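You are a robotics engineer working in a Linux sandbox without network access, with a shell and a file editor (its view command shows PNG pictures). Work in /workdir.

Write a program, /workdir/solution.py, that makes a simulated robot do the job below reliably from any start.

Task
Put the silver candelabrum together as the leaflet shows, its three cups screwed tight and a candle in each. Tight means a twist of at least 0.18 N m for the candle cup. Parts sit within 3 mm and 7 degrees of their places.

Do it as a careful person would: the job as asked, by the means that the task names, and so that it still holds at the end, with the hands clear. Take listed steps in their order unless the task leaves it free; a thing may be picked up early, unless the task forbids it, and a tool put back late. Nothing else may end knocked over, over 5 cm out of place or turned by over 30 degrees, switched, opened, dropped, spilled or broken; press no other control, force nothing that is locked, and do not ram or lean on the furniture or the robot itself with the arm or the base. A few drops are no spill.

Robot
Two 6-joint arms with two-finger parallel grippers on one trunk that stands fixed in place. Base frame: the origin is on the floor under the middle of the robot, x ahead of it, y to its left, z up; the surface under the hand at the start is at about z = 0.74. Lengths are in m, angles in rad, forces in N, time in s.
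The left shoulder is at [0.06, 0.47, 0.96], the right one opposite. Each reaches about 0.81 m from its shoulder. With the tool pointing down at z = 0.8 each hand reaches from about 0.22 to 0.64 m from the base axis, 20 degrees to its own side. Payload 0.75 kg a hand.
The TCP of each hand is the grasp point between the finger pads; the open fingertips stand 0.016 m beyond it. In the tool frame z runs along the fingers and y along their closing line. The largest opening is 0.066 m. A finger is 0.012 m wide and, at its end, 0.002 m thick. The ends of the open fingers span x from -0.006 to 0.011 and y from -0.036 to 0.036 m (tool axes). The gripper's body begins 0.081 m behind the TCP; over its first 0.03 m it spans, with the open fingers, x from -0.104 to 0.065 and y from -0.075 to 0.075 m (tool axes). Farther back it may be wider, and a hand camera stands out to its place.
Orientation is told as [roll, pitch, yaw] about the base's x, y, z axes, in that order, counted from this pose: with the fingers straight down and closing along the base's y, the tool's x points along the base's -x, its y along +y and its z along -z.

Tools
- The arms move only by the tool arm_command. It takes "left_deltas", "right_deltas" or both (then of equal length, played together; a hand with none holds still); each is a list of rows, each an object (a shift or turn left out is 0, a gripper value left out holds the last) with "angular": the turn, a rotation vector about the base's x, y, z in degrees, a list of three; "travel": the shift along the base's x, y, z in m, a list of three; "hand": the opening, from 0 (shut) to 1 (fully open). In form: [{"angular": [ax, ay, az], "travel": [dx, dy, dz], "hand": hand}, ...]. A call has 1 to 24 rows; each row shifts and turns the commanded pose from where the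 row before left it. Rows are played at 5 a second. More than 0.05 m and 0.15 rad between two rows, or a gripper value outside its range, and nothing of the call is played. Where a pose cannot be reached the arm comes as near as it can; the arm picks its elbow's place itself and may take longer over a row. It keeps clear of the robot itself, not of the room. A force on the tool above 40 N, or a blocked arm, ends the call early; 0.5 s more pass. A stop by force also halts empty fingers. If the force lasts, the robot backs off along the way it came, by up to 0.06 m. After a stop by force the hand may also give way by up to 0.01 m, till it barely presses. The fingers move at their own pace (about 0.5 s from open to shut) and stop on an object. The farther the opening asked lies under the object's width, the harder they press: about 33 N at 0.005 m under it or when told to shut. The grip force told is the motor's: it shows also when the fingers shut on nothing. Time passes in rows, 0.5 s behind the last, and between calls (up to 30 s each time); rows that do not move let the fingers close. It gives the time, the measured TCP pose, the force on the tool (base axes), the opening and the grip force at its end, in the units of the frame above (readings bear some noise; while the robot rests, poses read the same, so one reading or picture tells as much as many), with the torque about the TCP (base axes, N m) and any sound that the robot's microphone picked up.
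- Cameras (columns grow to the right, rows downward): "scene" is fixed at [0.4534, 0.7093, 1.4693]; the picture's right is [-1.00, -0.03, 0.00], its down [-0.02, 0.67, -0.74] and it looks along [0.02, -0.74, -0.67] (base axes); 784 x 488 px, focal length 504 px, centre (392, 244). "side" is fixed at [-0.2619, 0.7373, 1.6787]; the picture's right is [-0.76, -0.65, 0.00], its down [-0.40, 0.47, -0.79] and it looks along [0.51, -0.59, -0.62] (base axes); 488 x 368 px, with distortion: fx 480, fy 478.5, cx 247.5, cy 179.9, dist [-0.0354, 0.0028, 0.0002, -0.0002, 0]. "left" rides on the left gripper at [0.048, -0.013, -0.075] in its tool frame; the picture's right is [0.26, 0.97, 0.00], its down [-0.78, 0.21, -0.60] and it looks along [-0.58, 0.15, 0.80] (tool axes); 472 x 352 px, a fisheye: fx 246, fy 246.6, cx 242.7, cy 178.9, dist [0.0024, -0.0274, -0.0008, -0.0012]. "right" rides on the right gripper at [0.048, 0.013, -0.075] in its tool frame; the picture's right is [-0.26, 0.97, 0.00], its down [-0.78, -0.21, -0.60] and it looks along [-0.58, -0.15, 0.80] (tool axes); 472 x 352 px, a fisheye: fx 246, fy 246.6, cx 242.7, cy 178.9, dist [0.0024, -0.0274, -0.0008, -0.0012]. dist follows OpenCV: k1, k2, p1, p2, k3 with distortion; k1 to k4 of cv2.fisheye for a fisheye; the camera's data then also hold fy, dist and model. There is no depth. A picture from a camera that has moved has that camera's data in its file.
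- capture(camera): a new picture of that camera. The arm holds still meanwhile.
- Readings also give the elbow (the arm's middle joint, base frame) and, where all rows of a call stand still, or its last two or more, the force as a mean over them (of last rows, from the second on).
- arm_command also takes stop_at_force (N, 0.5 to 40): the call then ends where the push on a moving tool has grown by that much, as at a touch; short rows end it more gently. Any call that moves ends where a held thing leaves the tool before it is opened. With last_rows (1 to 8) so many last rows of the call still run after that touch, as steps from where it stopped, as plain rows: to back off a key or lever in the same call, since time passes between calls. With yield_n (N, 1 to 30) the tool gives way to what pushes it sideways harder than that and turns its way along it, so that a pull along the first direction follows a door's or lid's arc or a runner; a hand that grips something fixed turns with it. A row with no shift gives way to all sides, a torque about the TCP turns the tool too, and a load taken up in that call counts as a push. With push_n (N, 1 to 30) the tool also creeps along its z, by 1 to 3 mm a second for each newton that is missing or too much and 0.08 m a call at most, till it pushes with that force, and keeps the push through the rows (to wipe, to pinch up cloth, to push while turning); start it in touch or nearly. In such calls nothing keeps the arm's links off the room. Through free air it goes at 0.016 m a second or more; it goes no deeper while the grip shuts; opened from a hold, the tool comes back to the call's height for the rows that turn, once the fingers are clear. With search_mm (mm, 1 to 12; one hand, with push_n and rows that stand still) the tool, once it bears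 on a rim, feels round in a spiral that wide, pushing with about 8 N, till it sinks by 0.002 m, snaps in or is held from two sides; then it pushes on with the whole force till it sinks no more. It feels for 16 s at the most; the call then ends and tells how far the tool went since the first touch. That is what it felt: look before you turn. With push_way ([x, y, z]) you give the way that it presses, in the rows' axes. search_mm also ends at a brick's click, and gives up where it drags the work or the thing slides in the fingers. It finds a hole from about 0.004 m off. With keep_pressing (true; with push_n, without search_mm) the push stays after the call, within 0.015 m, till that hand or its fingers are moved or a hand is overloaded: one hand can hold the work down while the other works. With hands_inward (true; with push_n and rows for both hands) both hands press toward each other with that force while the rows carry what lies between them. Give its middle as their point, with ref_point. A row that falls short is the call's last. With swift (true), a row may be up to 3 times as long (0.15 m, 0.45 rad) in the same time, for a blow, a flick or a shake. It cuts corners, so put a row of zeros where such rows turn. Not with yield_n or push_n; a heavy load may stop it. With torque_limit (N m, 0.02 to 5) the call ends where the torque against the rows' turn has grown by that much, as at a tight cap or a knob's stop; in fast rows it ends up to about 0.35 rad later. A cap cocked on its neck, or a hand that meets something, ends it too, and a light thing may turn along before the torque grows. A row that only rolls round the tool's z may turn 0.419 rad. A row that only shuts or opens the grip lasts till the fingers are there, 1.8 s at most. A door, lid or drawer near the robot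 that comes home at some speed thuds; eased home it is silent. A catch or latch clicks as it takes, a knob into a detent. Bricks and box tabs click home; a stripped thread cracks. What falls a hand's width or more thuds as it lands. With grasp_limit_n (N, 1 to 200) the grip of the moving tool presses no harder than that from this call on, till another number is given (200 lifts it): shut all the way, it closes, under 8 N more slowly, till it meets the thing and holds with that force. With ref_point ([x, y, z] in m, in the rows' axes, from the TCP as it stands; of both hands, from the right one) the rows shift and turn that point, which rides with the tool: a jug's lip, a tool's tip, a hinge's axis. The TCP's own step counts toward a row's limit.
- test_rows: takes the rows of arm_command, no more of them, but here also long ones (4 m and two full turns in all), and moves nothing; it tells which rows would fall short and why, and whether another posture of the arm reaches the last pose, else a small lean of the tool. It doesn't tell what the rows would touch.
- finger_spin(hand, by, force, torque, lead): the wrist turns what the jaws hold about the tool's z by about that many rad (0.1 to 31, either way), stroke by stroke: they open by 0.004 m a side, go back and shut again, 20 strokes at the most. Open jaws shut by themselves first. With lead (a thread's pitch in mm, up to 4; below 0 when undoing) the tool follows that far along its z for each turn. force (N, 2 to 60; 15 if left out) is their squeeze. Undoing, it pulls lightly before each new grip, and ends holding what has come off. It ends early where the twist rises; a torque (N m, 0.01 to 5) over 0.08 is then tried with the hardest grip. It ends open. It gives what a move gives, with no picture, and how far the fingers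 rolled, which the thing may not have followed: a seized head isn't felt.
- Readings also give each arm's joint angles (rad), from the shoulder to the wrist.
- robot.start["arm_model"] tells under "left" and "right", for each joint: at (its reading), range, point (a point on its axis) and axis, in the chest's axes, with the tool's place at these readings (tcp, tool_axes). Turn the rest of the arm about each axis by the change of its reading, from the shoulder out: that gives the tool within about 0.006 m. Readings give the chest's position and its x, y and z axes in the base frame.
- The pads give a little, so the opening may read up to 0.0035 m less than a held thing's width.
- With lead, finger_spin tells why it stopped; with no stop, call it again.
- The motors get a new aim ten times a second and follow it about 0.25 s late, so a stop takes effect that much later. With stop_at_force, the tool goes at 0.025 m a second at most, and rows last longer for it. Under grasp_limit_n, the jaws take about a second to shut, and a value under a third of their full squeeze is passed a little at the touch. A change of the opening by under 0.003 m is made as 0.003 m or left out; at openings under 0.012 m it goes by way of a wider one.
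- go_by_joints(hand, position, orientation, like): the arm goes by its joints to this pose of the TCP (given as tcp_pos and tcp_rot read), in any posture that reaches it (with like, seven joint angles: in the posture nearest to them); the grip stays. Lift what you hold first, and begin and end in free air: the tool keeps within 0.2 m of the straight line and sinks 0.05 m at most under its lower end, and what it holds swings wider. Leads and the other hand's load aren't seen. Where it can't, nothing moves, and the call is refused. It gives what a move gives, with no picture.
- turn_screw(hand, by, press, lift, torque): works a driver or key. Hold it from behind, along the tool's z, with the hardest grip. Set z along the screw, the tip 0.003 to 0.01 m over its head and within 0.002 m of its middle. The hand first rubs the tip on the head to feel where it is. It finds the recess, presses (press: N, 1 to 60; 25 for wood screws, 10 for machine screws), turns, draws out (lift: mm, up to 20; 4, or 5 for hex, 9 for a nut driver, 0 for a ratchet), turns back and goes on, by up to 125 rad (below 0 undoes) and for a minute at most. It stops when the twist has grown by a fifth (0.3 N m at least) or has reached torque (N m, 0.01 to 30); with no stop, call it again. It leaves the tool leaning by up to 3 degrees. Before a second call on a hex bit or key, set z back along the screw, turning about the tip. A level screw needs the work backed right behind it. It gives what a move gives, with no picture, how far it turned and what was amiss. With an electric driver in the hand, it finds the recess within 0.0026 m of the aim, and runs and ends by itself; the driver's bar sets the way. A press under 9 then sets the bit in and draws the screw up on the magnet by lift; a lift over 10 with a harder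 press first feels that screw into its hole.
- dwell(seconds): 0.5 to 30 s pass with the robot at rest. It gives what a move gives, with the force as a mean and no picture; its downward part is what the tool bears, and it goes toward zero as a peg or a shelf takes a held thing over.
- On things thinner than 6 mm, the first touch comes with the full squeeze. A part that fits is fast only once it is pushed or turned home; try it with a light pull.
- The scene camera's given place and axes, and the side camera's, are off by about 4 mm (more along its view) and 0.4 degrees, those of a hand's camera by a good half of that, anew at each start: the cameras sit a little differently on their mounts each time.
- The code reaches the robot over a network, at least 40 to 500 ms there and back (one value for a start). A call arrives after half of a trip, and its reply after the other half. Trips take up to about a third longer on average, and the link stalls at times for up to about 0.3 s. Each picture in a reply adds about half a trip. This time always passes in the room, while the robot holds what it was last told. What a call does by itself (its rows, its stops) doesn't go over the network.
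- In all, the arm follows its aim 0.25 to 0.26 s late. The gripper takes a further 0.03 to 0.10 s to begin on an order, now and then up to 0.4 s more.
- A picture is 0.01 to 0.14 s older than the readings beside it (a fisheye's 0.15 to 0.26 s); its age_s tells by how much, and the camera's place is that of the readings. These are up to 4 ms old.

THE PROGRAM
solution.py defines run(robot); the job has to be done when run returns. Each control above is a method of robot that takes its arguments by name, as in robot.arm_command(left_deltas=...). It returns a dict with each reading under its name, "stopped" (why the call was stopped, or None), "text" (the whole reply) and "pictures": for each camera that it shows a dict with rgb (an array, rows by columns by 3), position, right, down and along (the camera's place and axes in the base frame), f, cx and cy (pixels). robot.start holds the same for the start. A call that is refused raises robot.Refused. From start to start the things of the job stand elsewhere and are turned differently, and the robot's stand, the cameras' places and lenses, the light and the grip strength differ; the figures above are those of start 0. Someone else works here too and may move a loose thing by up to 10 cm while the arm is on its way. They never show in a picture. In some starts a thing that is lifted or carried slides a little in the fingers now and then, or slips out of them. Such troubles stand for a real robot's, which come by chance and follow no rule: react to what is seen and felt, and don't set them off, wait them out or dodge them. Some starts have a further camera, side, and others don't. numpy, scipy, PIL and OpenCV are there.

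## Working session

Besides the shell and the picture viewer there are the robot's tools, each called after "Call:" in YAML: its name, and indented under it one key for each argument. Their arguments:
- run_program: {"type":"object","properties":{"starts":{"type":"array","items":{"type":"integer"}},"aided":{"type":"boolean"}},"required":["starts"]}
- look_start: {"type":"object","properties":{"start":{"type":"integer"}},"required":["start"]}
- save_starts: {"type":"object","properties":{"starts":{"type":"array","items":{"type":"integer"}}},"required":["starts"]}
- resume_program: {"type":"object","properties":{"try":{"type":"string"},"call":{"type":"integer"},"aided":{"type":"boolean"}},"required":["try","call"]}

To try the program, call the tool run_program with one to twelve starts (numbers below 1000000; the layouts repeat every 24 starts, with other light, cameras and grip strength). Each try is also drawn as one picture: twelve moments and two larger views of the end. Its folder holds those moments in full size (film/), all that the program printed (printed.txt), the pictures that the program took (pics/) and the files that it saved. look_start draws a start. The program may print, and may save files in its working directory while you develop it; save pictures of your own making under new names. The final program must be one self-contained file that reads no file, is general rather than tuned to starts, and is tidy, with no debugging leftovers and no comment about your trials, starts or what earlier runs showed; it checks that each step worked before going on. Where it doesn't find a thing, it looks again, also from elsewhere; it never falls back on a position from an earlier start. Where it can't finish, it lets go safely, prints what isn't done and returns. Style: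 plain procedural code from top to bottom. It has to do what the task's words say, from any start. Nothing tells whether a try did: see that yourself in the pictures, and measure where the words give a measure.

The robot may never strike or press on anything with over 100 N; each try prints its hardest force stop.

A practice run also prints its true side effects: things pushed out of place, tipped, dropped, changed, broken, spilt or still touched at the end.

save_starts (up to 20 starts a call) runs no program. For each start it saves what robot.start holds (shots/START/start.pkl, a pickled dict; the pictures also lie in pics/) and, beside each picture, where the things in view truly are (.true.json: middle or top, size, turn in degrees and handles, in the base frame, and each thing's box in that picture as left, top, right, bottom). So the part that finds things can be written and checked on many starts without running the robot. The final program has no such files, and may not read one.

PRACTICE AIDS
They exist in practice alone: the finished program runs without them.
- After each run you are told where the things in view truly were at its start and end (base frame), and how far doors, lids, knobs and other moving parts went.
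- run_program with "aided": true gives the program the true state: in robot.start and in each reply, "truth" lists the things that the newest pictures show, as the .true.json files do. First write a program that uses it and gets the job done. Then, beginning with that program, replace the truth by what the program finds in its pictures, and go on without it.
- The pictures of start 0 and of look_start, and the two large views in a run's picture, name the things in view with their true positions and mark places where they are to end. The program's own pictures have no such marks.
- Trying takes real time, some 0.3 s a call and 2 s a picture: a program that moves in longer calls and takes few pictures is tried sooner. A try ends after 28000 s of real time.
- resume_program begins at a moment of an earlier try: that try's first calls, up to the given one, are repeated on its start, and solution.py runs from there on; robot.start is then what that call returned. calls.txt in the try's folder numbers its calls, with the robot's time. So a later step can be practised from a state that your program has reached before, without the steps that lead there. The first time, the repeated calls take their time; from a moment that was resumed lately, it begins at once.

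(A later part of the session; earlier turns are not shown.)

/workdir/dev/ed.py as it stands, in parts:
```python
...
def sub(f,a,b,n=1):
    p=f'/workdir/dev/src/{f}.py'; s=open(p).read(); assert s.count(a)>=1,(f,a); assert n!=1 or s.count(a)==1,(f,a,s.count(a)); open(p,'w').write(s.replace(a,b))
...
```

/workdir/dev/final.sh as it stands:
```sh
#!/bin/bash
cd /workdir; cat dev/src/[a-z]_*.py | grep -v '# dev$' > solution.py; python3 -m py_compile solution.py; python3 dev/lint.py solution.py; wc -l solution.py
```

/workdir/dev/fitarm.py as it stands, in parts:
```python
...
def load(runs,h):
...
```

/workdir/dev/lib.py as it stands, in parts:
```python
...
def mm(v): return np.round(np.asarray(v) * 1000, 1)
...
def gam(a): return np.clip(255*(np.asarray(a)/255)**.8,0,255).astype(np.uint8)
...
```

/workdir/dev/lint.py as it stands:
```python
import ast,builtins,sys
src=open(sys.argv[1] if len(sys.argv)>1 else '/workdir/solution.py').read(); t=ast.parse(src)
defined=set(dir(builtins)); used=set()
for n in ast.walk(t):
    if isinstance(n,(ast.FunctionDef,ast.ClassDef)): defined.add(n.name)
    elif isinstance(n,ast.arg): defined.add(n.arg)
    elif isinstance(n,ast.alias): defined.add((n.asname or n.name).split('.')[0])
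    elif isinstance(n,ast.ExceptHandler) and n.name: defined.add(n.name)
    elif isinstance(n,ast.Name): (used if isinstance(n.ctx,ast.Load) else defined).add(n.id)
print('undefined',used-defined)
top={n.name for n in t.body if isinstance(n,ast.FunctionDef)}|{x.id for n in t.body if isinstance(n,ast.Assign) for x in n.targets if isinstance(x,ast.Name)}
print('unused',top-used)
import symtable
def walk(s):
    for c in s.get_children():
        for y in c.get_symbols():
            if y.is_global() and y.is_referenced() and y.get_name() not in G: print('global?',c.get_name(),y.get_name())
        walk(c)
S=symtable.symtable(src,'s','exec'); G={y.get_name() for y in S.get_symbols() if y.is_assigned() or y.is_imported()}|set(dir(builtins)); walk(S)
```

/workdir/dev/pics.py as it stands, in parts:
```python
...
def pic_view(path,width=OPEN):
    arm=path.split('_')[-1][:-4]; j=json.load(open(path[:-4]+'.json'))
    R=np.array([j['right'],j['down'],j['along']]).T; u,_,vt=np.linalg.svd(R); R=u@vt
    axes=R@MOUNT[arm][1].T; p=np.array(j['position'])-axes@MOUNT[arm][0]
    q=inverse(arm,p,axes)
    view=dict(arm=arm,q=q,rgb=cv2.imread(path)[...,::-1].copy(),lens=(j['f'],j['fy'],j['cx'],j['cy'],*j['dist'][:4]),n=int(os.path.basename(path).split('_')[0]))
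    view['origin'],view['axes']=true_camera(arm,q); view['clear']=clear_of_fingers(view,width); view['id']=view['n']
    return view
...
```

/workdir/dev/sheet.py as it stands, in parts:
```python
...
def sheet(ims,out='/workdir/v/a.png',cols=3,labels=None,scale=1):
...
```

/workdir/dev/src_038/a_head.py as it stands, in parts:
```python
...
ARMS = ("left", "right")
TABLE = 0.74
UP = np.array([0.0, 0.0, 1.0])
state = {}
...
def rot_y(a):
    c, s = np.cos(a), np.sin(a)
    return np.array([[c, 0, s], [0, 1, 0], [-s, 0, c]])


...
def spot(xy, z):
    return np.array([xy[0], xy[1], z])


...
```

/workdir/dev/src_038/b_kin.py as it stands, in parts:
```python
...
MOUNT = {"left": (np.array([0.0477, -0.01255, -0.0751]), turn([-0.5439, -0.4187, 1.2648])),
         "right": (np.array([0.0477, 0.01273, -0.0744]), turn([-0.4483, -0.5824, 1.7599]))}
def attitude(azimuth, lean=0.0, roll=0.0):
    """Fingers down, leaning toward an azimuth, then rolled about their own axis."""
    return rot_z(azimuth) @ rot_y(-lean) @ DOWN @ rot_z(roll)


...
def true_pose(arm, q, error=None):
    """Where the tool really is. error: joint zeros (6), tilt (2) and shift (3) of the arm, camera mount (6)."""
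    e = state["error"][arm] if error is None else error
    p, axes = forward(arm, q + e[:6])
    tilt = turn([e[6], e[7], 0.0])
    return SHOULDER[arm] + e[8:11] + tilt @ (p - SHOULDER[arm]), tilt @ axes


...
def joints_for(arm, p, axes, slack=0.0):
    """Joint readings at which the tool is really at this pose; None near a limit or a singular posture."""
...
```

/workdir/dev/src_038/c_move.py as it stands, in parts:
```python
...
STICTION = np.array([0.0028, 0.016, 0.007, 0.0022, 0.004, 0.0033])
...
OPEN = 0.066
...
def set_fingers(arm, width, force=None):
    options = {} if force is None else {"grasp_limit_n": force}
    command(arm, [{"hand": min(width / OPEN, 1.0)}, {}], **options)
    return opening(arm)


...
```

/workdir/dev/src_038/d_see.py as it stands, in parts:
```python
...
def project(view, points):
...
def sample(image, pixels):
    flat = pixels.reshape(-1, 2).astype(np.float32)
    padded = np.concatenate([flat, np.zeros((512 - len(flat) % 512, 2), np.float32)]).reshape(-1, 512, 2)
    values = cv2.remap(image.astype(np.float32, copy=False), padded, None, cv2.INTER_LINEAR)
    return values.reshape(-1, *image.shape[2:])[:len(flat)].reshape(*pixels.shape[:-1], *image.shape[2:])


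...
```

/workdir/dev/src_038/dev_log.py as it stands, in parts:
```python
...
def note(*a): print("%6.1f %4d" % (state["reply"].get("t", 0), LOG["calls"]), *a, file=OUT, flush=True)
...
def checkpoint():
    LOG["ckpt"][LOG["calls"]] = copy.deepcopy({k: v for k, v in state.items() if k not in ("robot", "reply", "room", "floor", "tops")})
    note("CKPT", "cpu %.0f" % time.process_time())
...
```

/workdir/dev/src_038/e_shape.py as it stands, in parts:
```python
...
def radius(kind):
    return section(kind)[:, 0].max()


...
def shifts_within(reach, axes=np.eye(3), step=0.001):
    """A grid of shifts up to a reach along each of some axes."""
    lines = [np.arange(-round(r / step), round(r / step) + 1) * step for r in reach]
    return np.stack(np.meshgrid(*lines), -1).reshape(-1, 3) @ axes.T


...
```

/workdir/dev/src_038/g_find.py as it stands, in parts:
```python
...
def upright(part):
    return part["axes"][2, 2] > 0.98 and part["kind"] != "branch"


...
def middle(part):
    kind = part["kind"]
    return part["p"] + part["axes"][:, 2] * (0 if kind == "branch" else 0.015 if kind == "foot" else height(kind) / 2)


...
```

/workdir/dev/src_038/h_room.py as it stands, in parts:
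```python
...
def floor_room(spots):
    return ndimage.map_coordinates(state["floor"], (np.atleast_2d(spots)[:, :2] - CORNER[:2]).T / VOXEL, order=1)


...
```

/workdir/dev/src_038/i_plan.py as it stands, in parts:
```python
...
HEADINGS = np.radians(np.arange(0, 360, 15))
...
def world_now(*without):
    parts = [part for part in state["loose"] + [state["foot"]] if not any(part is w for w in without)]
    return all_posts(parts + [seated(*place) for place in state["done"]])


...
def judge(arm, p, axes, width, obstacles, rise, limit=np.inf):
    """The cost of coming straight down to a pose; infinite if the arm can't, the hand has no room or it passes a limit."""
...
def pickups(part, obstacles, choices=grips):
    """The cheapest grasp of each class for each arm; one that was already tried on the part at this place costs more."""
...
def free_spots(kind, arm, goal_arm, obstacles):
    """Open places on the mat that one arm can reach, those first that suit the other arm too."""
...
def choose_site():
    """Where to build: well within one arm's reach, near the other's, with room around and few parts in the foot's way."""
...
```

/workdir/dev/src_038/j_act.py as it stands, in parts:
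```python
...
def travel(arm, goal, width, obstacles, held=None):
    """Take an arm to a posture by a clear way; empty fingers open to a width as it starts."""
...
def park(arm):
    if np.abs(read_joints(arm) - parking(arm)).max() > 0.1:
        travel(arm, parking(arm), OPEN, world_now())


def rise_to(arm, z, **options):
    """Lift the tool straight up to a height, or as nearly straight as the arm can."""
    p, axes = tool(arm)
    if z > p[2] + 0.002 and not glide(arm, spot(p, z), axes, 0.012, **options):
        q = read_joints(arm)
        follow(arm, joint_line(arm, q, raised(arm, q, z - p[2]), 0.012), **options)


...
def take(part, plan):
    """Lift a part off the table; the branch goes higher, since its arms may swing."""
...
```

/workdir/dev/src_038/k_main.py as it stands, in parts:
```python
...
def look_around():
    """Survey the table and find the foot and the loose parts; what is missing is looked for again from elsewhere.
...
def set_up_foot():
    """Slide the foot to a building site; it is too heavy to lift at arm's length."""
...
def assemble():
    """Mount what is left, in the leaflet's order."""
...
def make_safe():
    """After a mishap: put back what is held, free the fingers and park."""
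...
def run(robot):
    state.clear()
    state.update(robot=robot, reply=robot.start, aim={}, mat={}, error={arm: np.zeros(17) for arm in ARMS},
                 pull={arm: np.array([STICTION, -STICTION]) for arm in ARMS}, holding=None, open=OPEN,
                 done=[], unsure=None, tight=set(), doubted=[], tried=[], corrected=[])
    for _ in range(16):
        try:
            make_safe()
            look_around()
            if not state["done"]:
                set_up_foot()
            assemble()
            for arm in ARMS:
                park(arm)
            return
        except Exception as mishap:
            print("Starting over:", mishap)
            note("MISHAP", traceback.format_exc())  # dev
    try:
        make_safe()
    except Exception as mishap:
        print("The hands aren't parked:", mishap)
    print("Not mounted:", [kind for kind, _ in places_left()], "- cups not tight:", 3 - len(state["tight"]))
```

View /workdir/v/a.png

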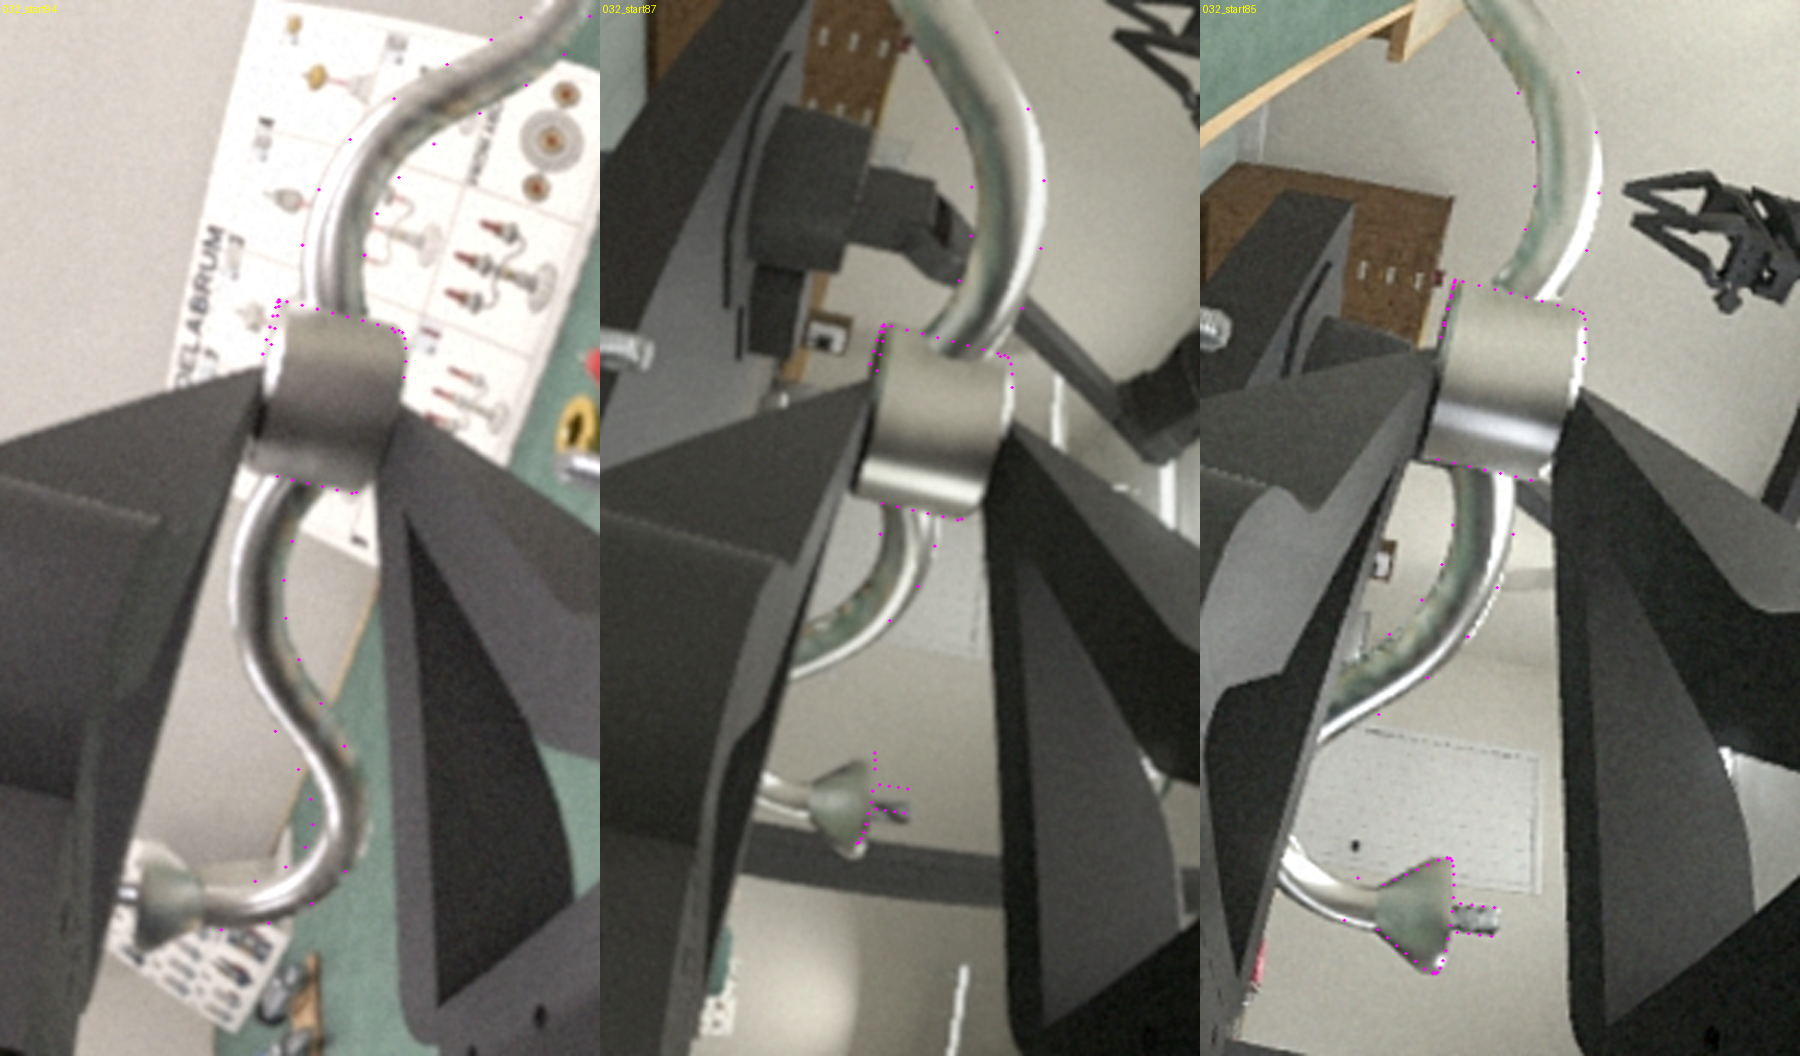

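```bash
cd /workdir; cat > /tmp/d.py <<'E'
exec(open('/workdir/dev/pics.py').read())
state['error']={h:np.zeros(17) for h in ARMS}
for d in sorted(glob.glob('/workdir/runs/03[3458]_start*')):
    run=d.split('/')[-1]; rows=[]
    for p in glob.glob(d+'/pics/*.json'):
        arm=p.split('_')[-1][:-5]
        if arm not in ARMS: continue
        j=json.load(open(p)); R=np.array([j['right'],j['down'],j['along']]).T; axes=R@MOUNT[arm][1].T
        if abs(axes[2,1])>0.95: rows.append((int(os.path.basename(p).split('_')[0]),arm[0]))
    txt=open(d+'/printed.txt').read()
    print(run,sorted(rows),'cover',txt.count('cover the'), [l[15:60] for l in txt.split('\n') if l.startswith('Starting')][:4])
E
python3 /tmp/d.py
```

```text
033_start111 [(321, 'l'), (323, 'l')] cover 0 ['stopped in row 6 (left hand): the held thing ', 'stopped in row 7 (left hand): the held thing ', "the place for the candle isn't where it was", "the place for the candle isn't where it was"]
033_start118 [(358, 'l'), (361, 'l'), (363, 'l'), (373, 'l'), (375, 'l'), (377, 'l'), (385, 'l'), (387, 'l'), (389, 'l')] cover 0 []
033_start72 [(307, 'l'), (310, 'l'), (312, 'l'), (339, 'l'), (341, 'l'), (343, 'l'), (448, 'l'), (450, 'l'), (648, 'l'), (650, 'l'), (652, 'l')] cover 2 ["the fingers cover the branch's bore", "the fingers cover the branch's bore", "the fingers didn't get the branch", "the place for the cup isn't where it was"]
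033_start78 [] cover 0 []
033_start80 [(341, 'l'), (343, 'l'), (345, 'l')] cover 0 []
033_start89 [(361, 'l'), (363, 'l'), (365, 'l')] cover 0 ['stopped in row 4 (right hand): the held thing']
034_start100 [(458, 'l'), (460, 'l'), (462, 'l'), (469, 'l'), (471, 'l'), (473, 'l')] cover 0 ["the nozzle isn't where it was", 'stopped in row 13 (left hand): the force on t']
034_start105 [(441, 'l'), (443, 'l'), (445, 'l')] cover 0 ["the nozzle isn't where it was", "the cup isn't on its thread"]
034_start110 [(310, 'l'), (312, 'l'), (314, 'l')] cover 0 []
034_start116 [(318, 'l'), (321, 'l'), (323, 'l')] cover 0 ["the nozzle isn't where it was"]
034_start97 [(404, 'l'), (406, 'l'), (408, 'l')] cover 0 ["the nozzle isn't where it was"]
034_start98 [(303, 'l'), (306, 'l'), (308, 'l'), (317, 'l'), (319, 'l'), (321, 'l'), (426, 'l'), (428, 'l'), (430, 'l'), (437, 'l'), (440, 'l'), (442, 'l')] cover 1 ["the fingers cover the branch's bore"]
035_start123 [(315, 'l'), (317, 'l'), (319, 'l')] cover 0 []
035_start125 [(366, 'l'), (369, 'l'), (371, 'l')] cover 0 ["the place for the candle isn't where it was"]
035_start127 [] cover 0 ["the nozzle isn't where it was"]
035_start130 [(335, 'l'), (337, 'l'), (339, 'l')] cover 0 []
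035_start131 [(291, 'l'), (293, 'l'), (295, 'l')] cover 0 ['stopped in row 7 (right hand): the held thing', 'stopped in row 6 (right hand): the held thing', 'a cup is missing or out of reach', 'stopped in row 5 (left hand): the force on th']
035_start132 [(419, 'l'), (421, 'l'), (423, 'l'), (524, 'l'), (527, 'l'), (529, 'l')] cover 1 ["the fingers cover the branch's bore"]
038_start133 [(256, 'l'), (258, 'l'), (260, 'l')] cover 0 []
038_start136 [(475, 'l'), (477, 'l'), (479, 'l')] cover 0 ['stopped in row 4 (right hand): the held thing', "the fingers didn't get the cup"]
038_start138 [(300, 'l'), (302, 'l'), (304, 'l'), (312, 'l'), (315, 'l'), (317, 'l'), (415, 'l'), (417, 'l'), (419, 'l')] cover 1 ["the fingers cover the branch's bore", 'stopped in row 5 (left hand): the held thing ', 'a branch is missing or out of reach', 'a branch is missing or out of reach']
038_start139 [(350, 'l'), (352, 'l'), (354, 'l'), (366, 'l'), (368, 'l'), (370, 'l'), (381, 'l'), (383, 'l'), (386, 'l'), (394, 'l'), (396, 'l'), (398, 'l')] cover 0 []
038_start151 [(482, 'l'), (484, 'l'), (486, 'l')] cover 0 ["the collar isn't where it was"]
038_start155 [(298, 'l'), (300, 'l'), (303, 'l')] cover 0 []
```

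```bash
cd /workdir; cat > /tmp/e.py <<'E'
exec(open('/workdir/dev/pics.py').read())
state['error']={h:np.zeros(17) for h in ARMS}
cases={'033_start72':[(307,310,312),(339,341,343),(448,450),(648,650,652)],'034_start98':[(303,306,308),(317,319,321),(426,428,430),(437,440,442)],'035_start132':[(419,421,423),(524,527,529)],
'038_start138':[(300,302,304),(312,315,317),(415,417,419)],'038_start139':[(350,352,354),(394,396,398)],'033_start118':[(358,361,363),(385,387,389)],'034_start100':[(458,460,462)],'038_start155':[(298,300,303)],'038_start133':[(256,258,260)],'035_start130':[(335,337,339)]}
ims=[];names=[]
phi=np.radians(np.arange(-40,-6,0.05)); ys=np.arange(-0.014,0.0141,0.0002)
for run,trios in cases.items():
  for trio in trios:
    strips=[]
    for n in trio[-2:]:
        v=pic_view(f'/workdir/runs/{run}/pics/{n}_left.png',0.0176); p,ax=true_pose('left',v['q'])
        v=dict(v,origin=(v['origin']-p)@ax,axes=ax.T@v['axes']); c=v['origin']
        P=np.stack(np.broadcast_arrays(c[0]+0.105*np.sin(phi)[:,None],ys[None],c[2]+0.105*np.cos(phi)[:,None]),-1)
        strips.append(gam(sample(v['rgb'],project(v,P)))[::-2])
    im=np.ascontiguousarray(np.hstack(strips)); ims.append(im); names.append('%s %d'%(run[9:],trio[-1]))
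sheet(ims,labels=names,cols=7,scale=1)
E
python3 /tmp/e.py
```

```text
(no output)
```

View /workdir/v/a.png

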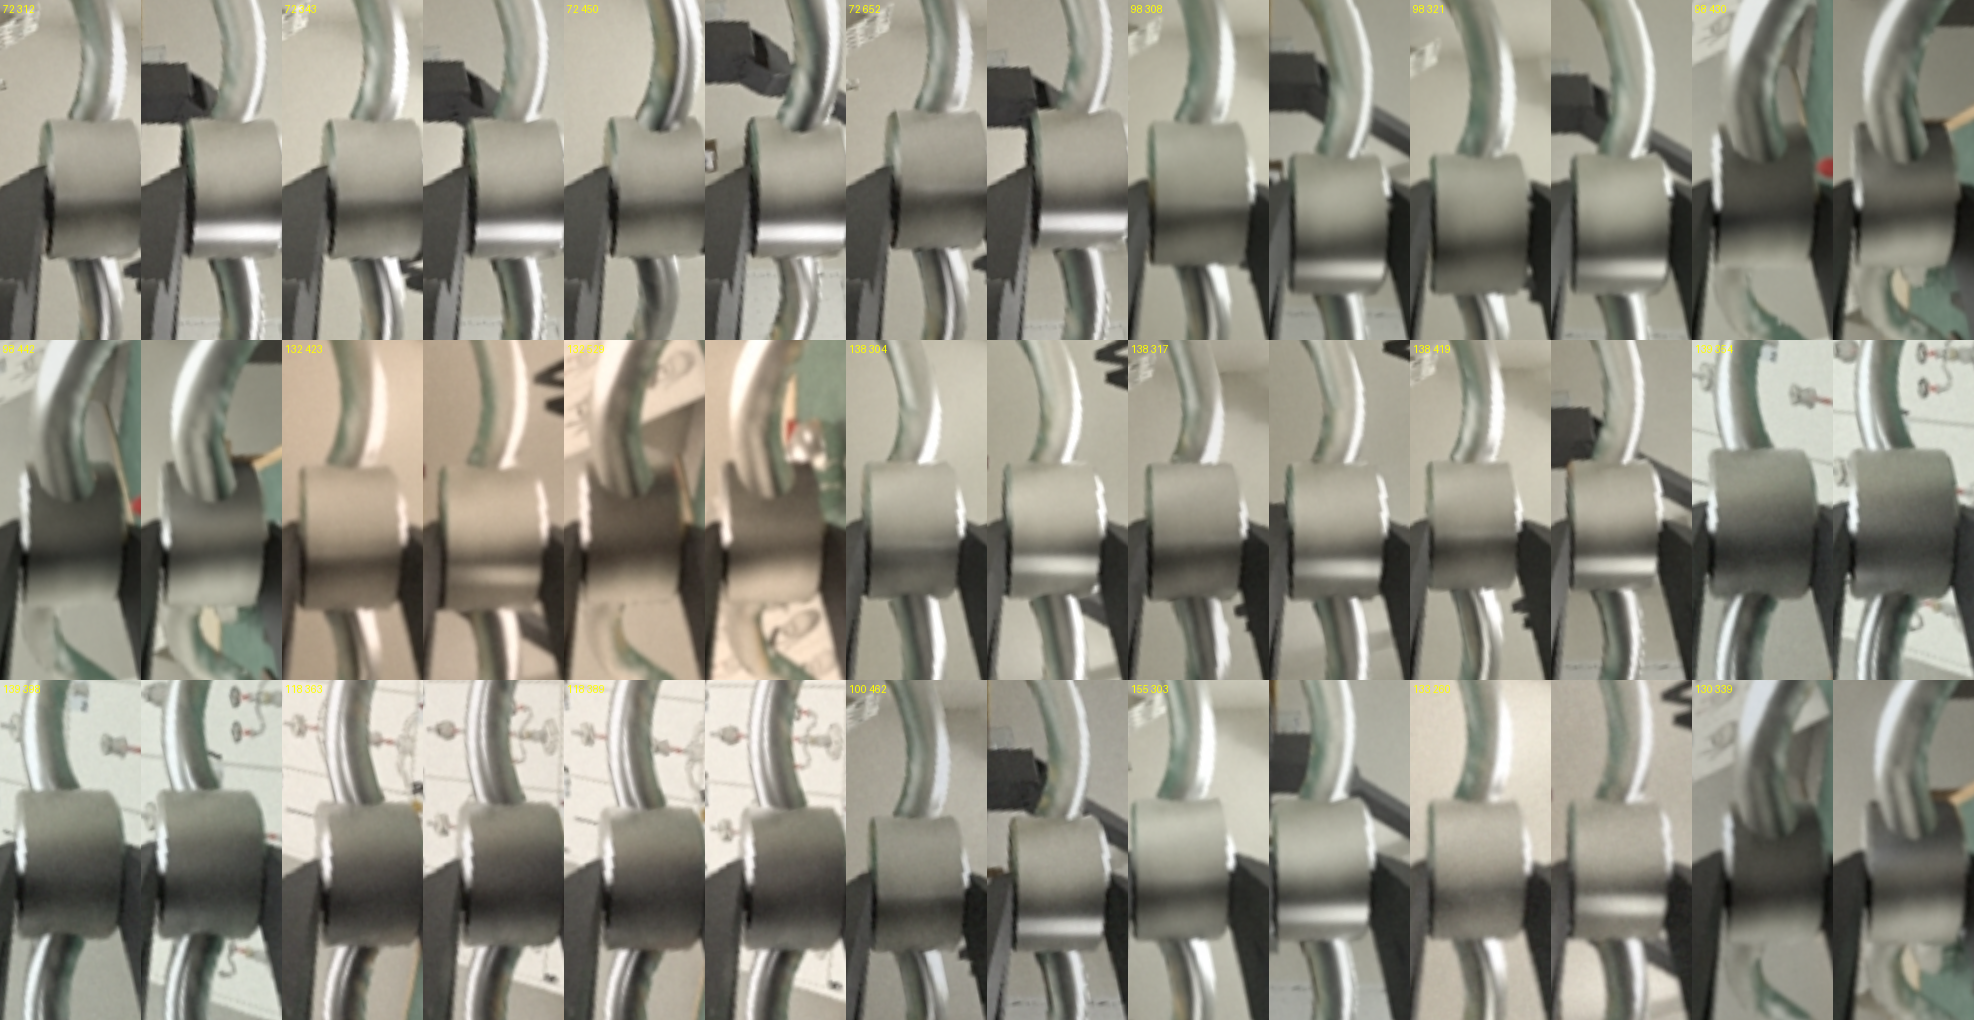

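```bash
cd /workdir; cat > /tmp/f.py <<'E'
exec(open('/workdir/dev/pics.py').read())
def flank_marks(view, angles):
    rays = 0.105 * np.stack([np.sin(angles), 0 * angles, np.cos(angles)], 1)
    points = view["origin"] * [1, 0, 1] + rays[:, None] + np.linspace(-0.007, 0.007, 29)[:, None] * [0, 1, 0]
    colours = sample(view["rgb"], project(view, points))
    level = np.linalg.norm(ndimage.gaussian_filter(colours, (12, 2, 0)), axis=2) + 40
    fine, coarse = (np.linalg.norm(ndimage.gaussian_filter(colours, (s, 1, 0), order=(1, 0, 0)), axis=2) / level for s in (2, 9))
    sharp = np.maximum(fine - coarse, 0)
    return (sharp / (sharp + 0.006)).mean(1)
A=np.radians(np.arange(-42,-4,0.05))
def hub(views, prior):
    marks=np.mean([flank_marks(v,A) for v in views],0)
    places=prior+shifts_within([0.008,0,0.008],step=0.00025)
    x,_,z=(places-views[0]['origin']).T
    mid,half=np.arctan2(x,z),np.arcsin(radius('hub')/np.hypot(x,z))
    s=np.interp(mid-half,A,marks)+np.interp(mid+half,A,marks)
    k=(s-10*np.linalg.norm(places-prior,axis=1)).argmax()
    return places[k],s[k],marks,(mid[k]-half[k],mid[k]+half[k])
def strip(v,pair,marks=None):
    c=v['origin']; ys=np.arange(-0.012,0.0121,0.0002)
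    P=np.stack(np.broadcast_arrays(c[0]+0.105*np.sin(A)[:,None],ys[None],c[2]+0.105*np.cos(A)[:,None]),-1)
    im=np.ascontiguousarray(gam(sample(v['rgb'],project(v,P))))
    for a in pair: r=int(round((a-A[0])/(A[1]-A[0]))); im[r-1:r+1,:14]=im[r-1:r+1,-14:]=(255,0,255)
    if marks is not None:
        g=np.zeros((len(A),40,3),np.uint8)
        for r,m in enumerate(marks): g[r,:int(m*50)]=255
        im=np.hstack([im,g])
    return np.ascontiguousarray(im[100:640][::-2])
if __name__=='__main__':
    H=pickle.load(open('/tmp/holds.pkl','rb')); ims=[];names=[]
    for h in H:
        if h['start'][0][2]<10: continue
        p,s,marks,pair=hub(h['views'],h['start'][0])
        singles=[mm(hub([v],h['start'][0])[0])[[0,2]].tolist() for v in h['views']]
        print(h['run'],'prior',mm(h['start'][0])[[0,2]],'fit',mm(h['pose'][0])[[0,2]],'new',mm(p)[[0,2]],'diff',mm(p-h['pose'][0])[[0,2]],round(s,2),singles)
        ims.append(np.hstack([strip(h['views'][0],pair),strip(h['views'][1],pair,marks)])); names.append(h['run'][9:])
    sheet(ims,labels=names,cols=7,scale=1)
E
python3 /tmp/f.py
```

```text
Traceback (most recent call last):
  File "/tmp/f.py", line 37, in <module>
    sheet(ims,labels=names,cols=7,scale=1)
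    ~~~~~^^^^^^^^^^^^^^^^^^^^^^^^^^^^^^^^^
  File "/workdir/dev/sheet.py", line 6, in sheet
    w=max(i.width for i in ims);h=max(i.height for i in ims)
ValueError: max() iterable argument is empty
```

View /workdir/v/a.png

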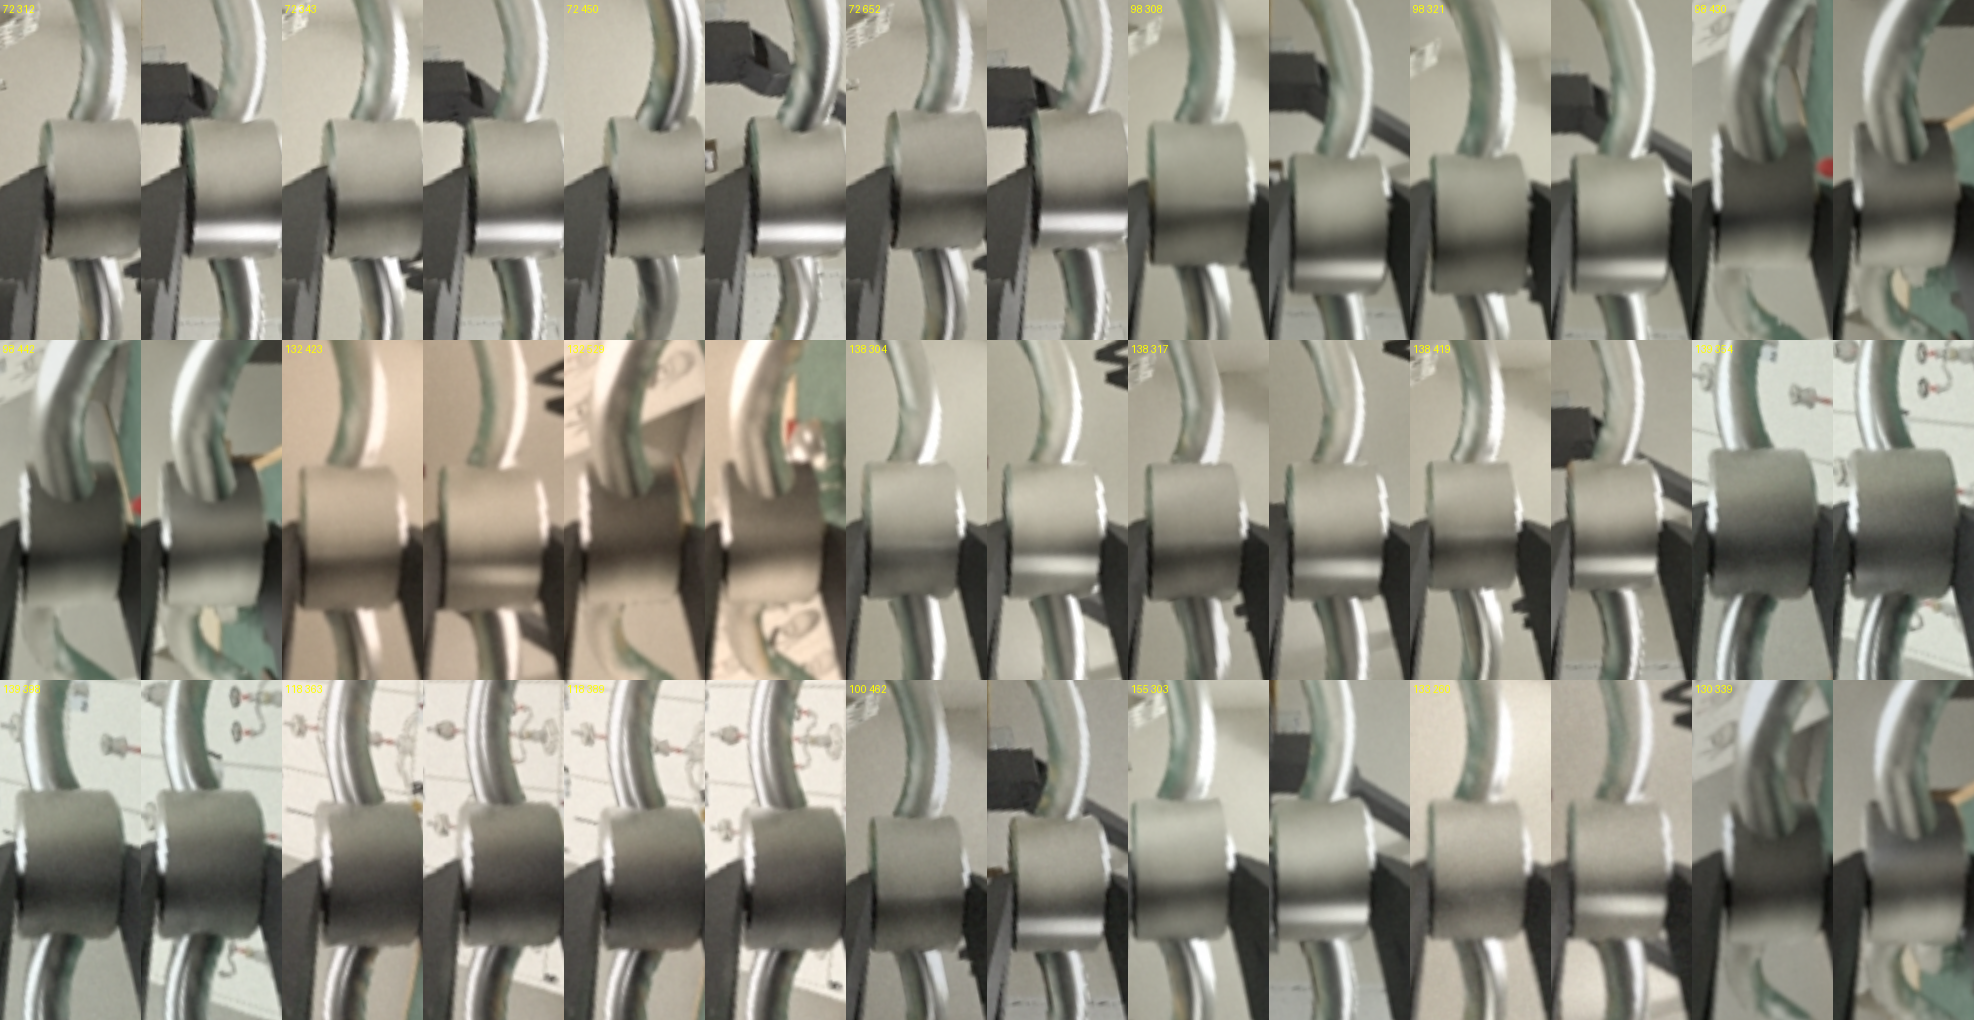

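```bash
cd /workdir; sed -i "s/\[2\]<10: continue/[2]<0.01: continue/" /tmp/f.py; python3 /tmp/f.py
```

```text
026_start49 prior [ 2.8 19.7] fit [ 2.4 19.1] new [-1.9 25.7] diff [-4.3  6.5] 1.16 [[-1.9, 25.9], [-1.7, 25.2]]
026_start52 prior [ 3.7 20.1] fit [ 4.6 19.7] new [ 5.2 18.6] diff [ 0.6 -1. ] 1.27 [[5.2, 18.9], [5.2, 18.6]]
026_start53 prior [ 2.4 21.8] fit [ 1.1 21. ] new [ 0.9 19.3] diff [-0.3 -1.8] 0.91 [[1.1, 18.5], [9.9, 19.0]]
029_start56 prior [ 3.7 20. ] fit [ 2.9 18.9] new [ 3.5 17.5] diff [ 0.5 -1.4] 0.97 [[3.5, 17.5], [1.5, 25.0]]
029_start58 prior [ 3.  20.7] fit [ 3. 20.] new [ 4.8 17.2] diff [ 1.8 -2.9] 1.12 [[4.8, 16.9], [5.3, 16.4]]
029_start59 prior [ 2.9 21.5] fit [ 0.1 22.2] new [ 1.4 20. ] diff [ 1.3 -2.2] 1.2 [[1.1, 20.5], [0.9, 20.8]]
029_start60 prior [ 2.8 19.5] fit [ 2.7 19.4] new [ 3.  18.7] diff [ 0.4 -0.7] 1.1 [[3.3, 18.2], [2.8, 19.2]]
029_start62 prior [ 3.3 18.8] fit [ 0.9 17.8] new [ 1.8 16.3] diff [ 0.8 -1.5] 1.08 [[2.0, 15.8], [1.3, 17.0]]
029_start62 prior [ 3.5 21.2] fit [ 3.6 22. ] new [ 5.3 18.7] diff [ 1.7 -3.3] 0.89 [[5.3, 18.4], [3.8, 21.2]]
030_start63 prior [ 3.2 20.8] fit [ 2.5 19.9] new [ 4.5 16.8] diff [ 2.  -3.2] 1.02 [[2.0, 20.5], [0.7, 28.5]]
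030_start64 prior [ 3.1 20.6] fit [ 4.2 20. ] new [ 4.3 20.1] diff [0.1 0. ] 1.02 [[4.3, 20.1], [4.3, 20.1]]
030_start68 prior [ 1.8 23.1] fit [ 2.1 22.1] new [ 3.3 19.6] diff [ 1.2 -2.5] 1.26 [[3.3, 19.6], [3.5, 18.8]]
030_start79 prior [-1.2 27.2] fit [-1.7 27.2] new [-0.4 23.2] diff [ 1.3 -4. ] 1.07 [[-0.4, 23.2], [-1.7, 26.4]]
030_start83 prior [ 3.3 20.1] fit [ 3.5 21. ] new [ 3.3 22.1] diff [-0.2  1. ] 1.02 [[3.5, 21.6], [3.0, 22.3]]
031_start66 prior [ 3.3 20.6] fit [ 3.2 20.9] new [ 3.8 19.6] diff [ 0.7 -1.3] 1.14 [[3.8, 19.6], [3.8, 19.6]]
031_start67 prior [ 3.3 19.3] fit [-0.9 20.2] new [ 1.6 16.3] diff [ 2.5 -3.9] 1.06 [[1.3, 16.5], [-1.9, 26.8]]
031_start69 prior [ 2.6 21.6] fit [ 2.5 21.2] new [ 3.8 19.1] diff [ 1.3 -2.1] 1.05 [[3.8, 19.1], [3.6, 19.4]]
031_start70 prior [ 3.2 22.7] fit [ 3.1 22.3] new [ 6.2 16.9] diff [ 3.1 -5.4] 1.11 [[6.5, 16.4], [2.0, 30.7]]
031_start71 prior [ 2.6 21.3] fit [ 1.  20.6] new [ 0.1 21.8] diff [-0.9  1.2] 1.14 [[0.1, 21.8], [-0.2, 22.0]]
031_start71 prior [ 3.4 19.9] fit [ 3.3 19.5] new [ 5.9 14.9] diff [ 2.6 -4.6] 0.83 [[5.9, 14.9], [5.9, 14.9]]
031_start99 prior [ 2.  17.1] fit [ 5.3 18.8] new [ 7.5 15.1] diff [ 2.2 -3.7] 1.02 [[7.5, 15.1], [2.0, 23.6]]
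032_start77 prior [ 2.7 21.3] fit [ 4.  21.6] new [ 4.7 18.8] diff [ 0.7 -2.8] 0.98 [[5.0, 18.3], [4.0, 21.3]]
032_start82 prior [ 2.7 20.8] fit [ 2.8 20.7] new [-1.3 27.3] diff [-4.2  6.6] 1.05 [[4.2, 18.8], [-1.3, 27.3]]
032_start85 prior [ 3.3 20.7] fit [ 3.9 20. ] new [ 4.6 18.7] diff [ 0.7 -1.4] 1.25 [[4.6, 18.9], [4.6, 18.7]]
032_start87 prior [ 3.3 20.8] fit [ 2.2 19. ] new [ 3.3 17.5] diff [ 1.  -1.5] 0.97 [[-2.7, 26.3], [-0.5, 28.3]]
032_start93 prior [ 3.1 20.7] fit [ 3.5 20.9] new [ 3.6 21. ] diff [0.1 0.1] 1.04 [[3.6, 21.0], [3.6, 21.2]]
032_start94 prior [ 3.3 20.7] fit [ 3.4 20.5] new [ 4.  19.5] diff [ 0.6 -1.1] 1.04 [[3.8, 19.7], [4.5, 18.7]]
```

```bash
cd /workdir; cat dev/ed.py; cat > /tmp/ed1.py <<'E'
exec(open('/workdir/dev/ed.py').read())
sub('k_main','''    for _ in range(16):
        try:
            make_safe()''','''    complaints = []
    while len(complaints) < 16 and sum("missing" in complaint for complaint in complaints[-4:]) < 4:
        try:
            make_safe()''')
sub('k_main','''            print("Starting over:", mishap)
''','''            complaints.append(str(mishap))
            print("Starting over:", mishap)
''')
E
python3 /tmp/ed1.py; sed -n '/^def run/,$p' dev/src/k_main.py
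cat > dev/e31.py <<'E'
def fresh(robot):
    state.clear()
    state.update(robot=robot, reply=robot.start, aim={}, mat={}, error={arm: np.zeros(17) for arm in ARMS},
                 pull={arm: np.array([STICTION, -STICTION]) for arm in ARMS}, holding=None, open=OPEN,
                 done=[], unsure=None, tight=set(), doubted=[], tried=[], corrected=[])
def tilts(): note("TILTS", [(p["kind"], mm(middle(p))[:2].tolist(), round(float(p["axes"][2, 2]), 2), round(p.get("share", 0), 2)) for p in state["loose"] if not upright(p)])
def tumble(kind, tilt):
    options = []
    for part in [p for p in state["loose"] if p["kind"] == kind and upright(p)]:
        now = world_now(part)
        for pick in [k for k in pickups(part, now) if k["grip"][0] == ("full", 45)]:
            for cost, place in free_spots(kind, pick["arm"], pick["arm"], now)[:5]:
                for h, r in itertools.product(HEADINGS, (0,)):
                    axes = attitude(h, np.radians(45 - tilt)); p = place + UP * 0.045
                    if floor_room(place[None]).min() > 0.07:
                        options.append((pick["cost"] + cost + judge(pick["arm"], p, axes, pick["open"], now, 0.03), part, pick, p, axes))
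    if not options or min(o[0] for o in options) == np.inf: return note("no tumble", kind)
    _, part, plan, p, axes = min(options, key=lambda o: o[0])
    pick = take(part, plan)
    travel(pick["arm"], joints_for(pick["arm"], p, axes), pick["width"], world_now(), pick["held"])
    state["holding"] = None; set_fingers(pick["arm"], OPEN, 200); note("tumbled", kind, mm(p))
    state["loose"].append(dict(kind=kind, p=spot(p, TABLE), axes=np.eye(3), gone=1))
    rise_to(pick["arm"], p[2] + 0.08)
    state["loose"][-1] = dict(kind="foot", p=spot(p, TABLE), axes=np.eye(3)) if 0 else state["loose"][-1]
    state["loose"][-1]["axes"] = rot_y(np.pi / 2)
def go_on():
    complaints = []
    while len(complaints) < 10 and sum("missing" in complaint for complaint in complaints[-2:]) < 2:
        try:
            make_safe(); checkpoint(); look_around(); tilts()
            if not state["done"]: set_up_foot()
            assemble()
            for arm in ARMS: park(arm)
            return
        except Exception as mishap:
            complaints.append(str(mishap)); print("Starting over:", mishap); note("MISHAP", traceback.format_exc())
def main(robot):
    fresh(robot)
    make_safe(); look_around(); choose_site()
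    first = robot.start["left_tcp_pos"][1] * 1000 % 2 < 1
    for kind, tilt in JOBS[0] if len(glob.glob("/workdir/runs/*/tumbled")) % 2 == 0 else JOBS[1]:
        try: tumble(kind, tilt)
        except Exception: note("MISHAP", traceback.format_exc()); make_safe()
    go_on()
E
sed -i '/first = robot/d; s/for kind, tilt in JOBS.*/for kind, tilt in JOBS:/; /if 0 else/d' dev/e31.py
echo 'JOBS = [("candle", 70), ("stem", 80), ("riser", 85), ("pan", 105), ("candle", 80)]' > /tmp/jobsA.py
echo 'JOBS = [("candle", 70), ("collar", 90), ("nozzle", 100), ("cup", 80), ("nozzle", 80)]' > /tmp/jobsB.py
bash dev/ex.sh dev/e31.py /tmp/jobsA.py; head -3 runs/038_start133/calls.txt
```

```text
import re
def sub(f,a,b,n=1):
    p=f'/workdir/dev/src/{f}.py'; s=open(p).read(); assert s.count(a)>=1,(f,a); assert n!=1 or s.count(a)==1,(f,a,s.count(a)); open(p,'w').write(s.replace(a,b))
def subfun(f,name,b):
    p=f'/workdir/dev/src/{f}.py'; s=open(p).read()
    i=s.index('def %s('%name); j=re.search(r'\n\n\n|\Z',s[i:]).start()+i
    if not b.strip(): open(p,'w').write(s[:i]+s[j+3:]); return
    open(p,'w').write(s[:i]+b.strip('\n')+(s[j:] if j<len(s) else '\n'))
def run(robot):
    state.clear()
    state.update(robot=robot, reply=robot.start, aim={}, mat={}, error={arm: np.zeros(17) for arm in ARMS},
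                 pull={arm: np.array([STICTION, -STICTION]) for arm in ARMS}, holding=None, open=OPEN,
                 done=[], unsure=None, tight=set(), doubted=[], tried=[], corrected=[])
    complaints = []
    while len(complaints) < 16 and sum("missing" in complaint for complaint in complaints[-4:]) < 4:
        try:
            make_safe()
            look_around()
            if not state["done"]:
                set_up_foot()
            assemble()
            for arm in ARMS:
                park(arm)
            return
        except Exception as mishap:
            complaints.append(str(mishap))
            print("Starting over:", mishap)
            note("MISHAP", traceback.format_exc())  # dev
    try:
        make_safe()
    except Exception as mishap:
        print("The hands aren't parked:", mishap)
    print("Not mounted:", [kind for kind, _ in places_left()], "- cups not tight:", 3 - len(state["tight"]))
1 0.8 s go_by_joints
2 1.7 s go_by_joints
3 2.8 s arm_command
```

Call:
resume_program:
  try: "038_start133"
  call: 2

```text
start 133: the program ran to its end; ended at 2044 s after 1094 calls; force stops 0; side effects: none; picture: runs/041_start133/film.png
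truly, at the start (base frame, m): candelabrum foot middle [0.368, -0.098, 0.822], turned 94.0 degrees; reel collar middle [0.306, 0.209, 0.748], turned -35.0 degrees; fluted stem middle [0.627, 0.128, 0.764], turned -30.0 degrees; gilt knop middle [0.513, 0.345, 0.749], turned -151.0 degrees; silver branch middle [0.423, 0.055, 0.753], turned 143.0 degrees; plain riser middle [0.432, 0.388, 0.753], turned -97.0 degrees; drip pan middle [0.494, -0.492, 0.745], turned -137.0 degrees; gilt nozzle middle [0.621, 0.03, 0.751], turned 103.0 degrees; red candle middle [0.516, -0.131, 0.779], turned -109.0 degrees; drip pan middle [0.459, -0.223, 0.745], turned -145.0 degrees; gilt nozzle middle [0.395, -0.44, 0.751], turned 130.0 degrees; red candle middle [0.639, -0.124, 0.779], turned 21.0 degrees; drip pan middle [0.367, -0.334, 0.745], turned -150.0 degrees; gilt nozzle middle [0.649, -0.4, 0.751], turned 88.0 degrees; red candle middle [0.718, -0.418, 0.779], turned 18.0 degrees; candle cup middle [0.336, -0.221, 0.758], turned -94.0 degrees
truly, at the end (base frame, m): candelabrum foot middle [0.372, -0.111, 0.822], turned 88.0 degrees; reel collar middle [0.371, -0.111, 0.774], turned -135.0 degrees; fluted stem middle [0.371, -0.111, 0.806], turned -97.0 degrees; gilt knop middle [0.371, -0.111, 0.839], turned 79.0 degrees; silver branch middle [0.372, -0.111, 0.856], turned 162.0 degrees; plain riser middle [0.372, -0.111, 0.879], turned 40.0 degrees; drip pan middle [0.372, -0.111, 0.897], turned -4.0 degrees; gilt nozzle middle [0.277, -0.08, 0.903], turned 102.0 degrees; red candle middle [0.277, -0.08, 0.924], turned 167.0 degrees; drip pan middle [0.278, -0.08, 0.875], turned -13.0 degrees; gilt nozzle middle [0.372, -0.111, 0.925], turned -21.0 degrees;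 red candle middle [0.467, -0.143, 0.924], turned 97.0 degrees; drip pan middle [0.467, -0.141, 0.875], turned 85.0 degrees; gilt nozzle middle [0.467, -0.143, 0.903], turned 165.0 degrees; red candle middle [0.373, -0.111, 0.946], turned 153.0 degrees; candle cup middle [0.467, -0.142, 0.89], turned 98.0 degrees
Starting over: the cup isn't where it was
Mounted: collar on socket 0
Mounted: stem on socket 0
Mounted: knop on socket 0
Mounted: branch on socket 0
Mounted: riser on socket 0
Mounted: pan on socket 0
Mounted: pan on socket 1
Mounted: pan on socket 2
Tight: cup on socket 0, twist read 0.33 N m
Mounted: cup on socket 0
Tight: cup on socket 1, twist read 0.43 N m
Mounted: cup on socket 1
Tight: cup on socket 2, twist read 0.35 N m
Mounted: cup on socket 2
Mounted: nozzle on socket 0
Mounted: nozzle on socket 1
Mounted: nozzle on socket 2
Mounted: candle on socket 0
Mounted: candle on socket 1
Mounted: candle on socket 2
```

```bash
cd /workdir; d=$(ls -dt runs/*/ | head -1); echo $d; grep -E "tumble|TILTS|MISHAP|Error|take |set down|END" $d/out.txt | cut -c1-260; bash dev/final.sh
```

```text
runs/041_start133/
 136.6   76 take candle [ 514.4 -127.1  739.9] right ('full', 45) 0.2
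 187.8   86 tumbled candle [ 480. -380.  785.]
 190.2   87 take stem [623.7 132.8 739.9] left ('full', 45) 1.3
 218.0   99 tumbled stem [420. 230. 785.]
 220.6  100 take riser [427.6 391.4 740.4] left ('full', 45) 0.5
 248.2  116 tumbled riser [480. 440. 785.]
 250.5  117 no tumble pan
 250.5  117 take candle [ 716.5 -413.4  740.5] right ('full', 45) 0.7
 281.9  131 tumbled candle [ 450. -320.  785.]
 415.0  206 TILTS [('candle', [478.1, -385.3], 0.0, 0.59), ('candle', [448.0, -334.0], 0.0, 0.59), ('branch', [419.8, 57.7], -0.07, 0.37), ('riser', [482.0, 450.0], 0.0, 0.44), ('stem', [431.7, 246.7], -0.17, 0.47)]
 415.0  206 take cup [ 334.3 -218.1  740. ] right ('full', 20) 0.3
 452.5  209 MISHAP Traceback (most recent call last):
    raise RuntimeError(complaint)
RuntimeError: the cup isn't where it was
 587.1  284 TILTS [('candle', [478.1, -385.3], 0.0, 0.6), ('candle', [448.0, -334.0], 0.0, 0.59), ('riser', [482.0, 450.0], 0.0, 0.46), ('branch', [419.1, 56.8], 0.01, 0.38), ('stem', [431.7, 248.7], -0.17, 0.47)]
 587.1  284 take cup [ 334.3 -218.   740.1] right ('full', 35) 0.3
 635.1  295 set down cup [ 570. -560.  740.]
 656.5  305 take cup [506.  -37.9 739.9] right ('full', 35) 1.6
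 692.2  314 set down cup [ 540. -420.  740.]
 707.2  323 take collar [302.4 211.7 739.8] left ('full', 35) 1.4
 776.6  357 take stem [412.4 235.2 762.2] left ('lying', 75) 0.2
 841.6  395 take knop [508.8 348.8 739.8] left ('full', 35) 0.6
 895.8  427 take branch [419.1  56.8 754.9] left ('faces', -90, 20, 90) 1.1
1010.6  494 take riser [482.  437.  752.2] left ('lying', -55) 0.2
1058.7  521 take pan [ 492.5 -489.   740. ] right ('full', 0) 0.6
1109.2  549 take pan [ 366.6 -331.6  739.7] right ('full', 20) 0.8
1155.0  577 take pan [ 456.9 -219.6  740.1] right ('full', 0) 0.6
1204.1  605 take cup [ 523.  -295.7  739.6] right ('full', 0) 0.2
1406.1  728 take cup [ 570.7 -560.1  740. ] right ('full', 0) 0.2
1582.1  831 take cup [ 539.3 -420.7  740. ] right ('full', 0) 0.1
1745.3  926 take nozzle [ 394.2 -436.4  739.3] right ('full', 20) 0.4
1791.2  953 take nozzle [ 647.9 -396.   739.3] right ('full', 20) 0.4
1839.3  984 take nozzle [618.2  34.4 739.5] left ('full', 45) 2.6
1891.0 1014 take candle [ 448.  -373.   750.1] right ('lying', -60) 0.6
1946.4 1041 take candle [ 637.6 -119.3  740.4] right ('full', 35) 1.3
1990.0 1065 take candle [ 468.  -423.   750.1] right ('lying', 55) 0.5
2044.2 1094 END 17 {0, 1, 2} cpu 213
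undefined set()
unused {'run'}
2267 solution.py
```

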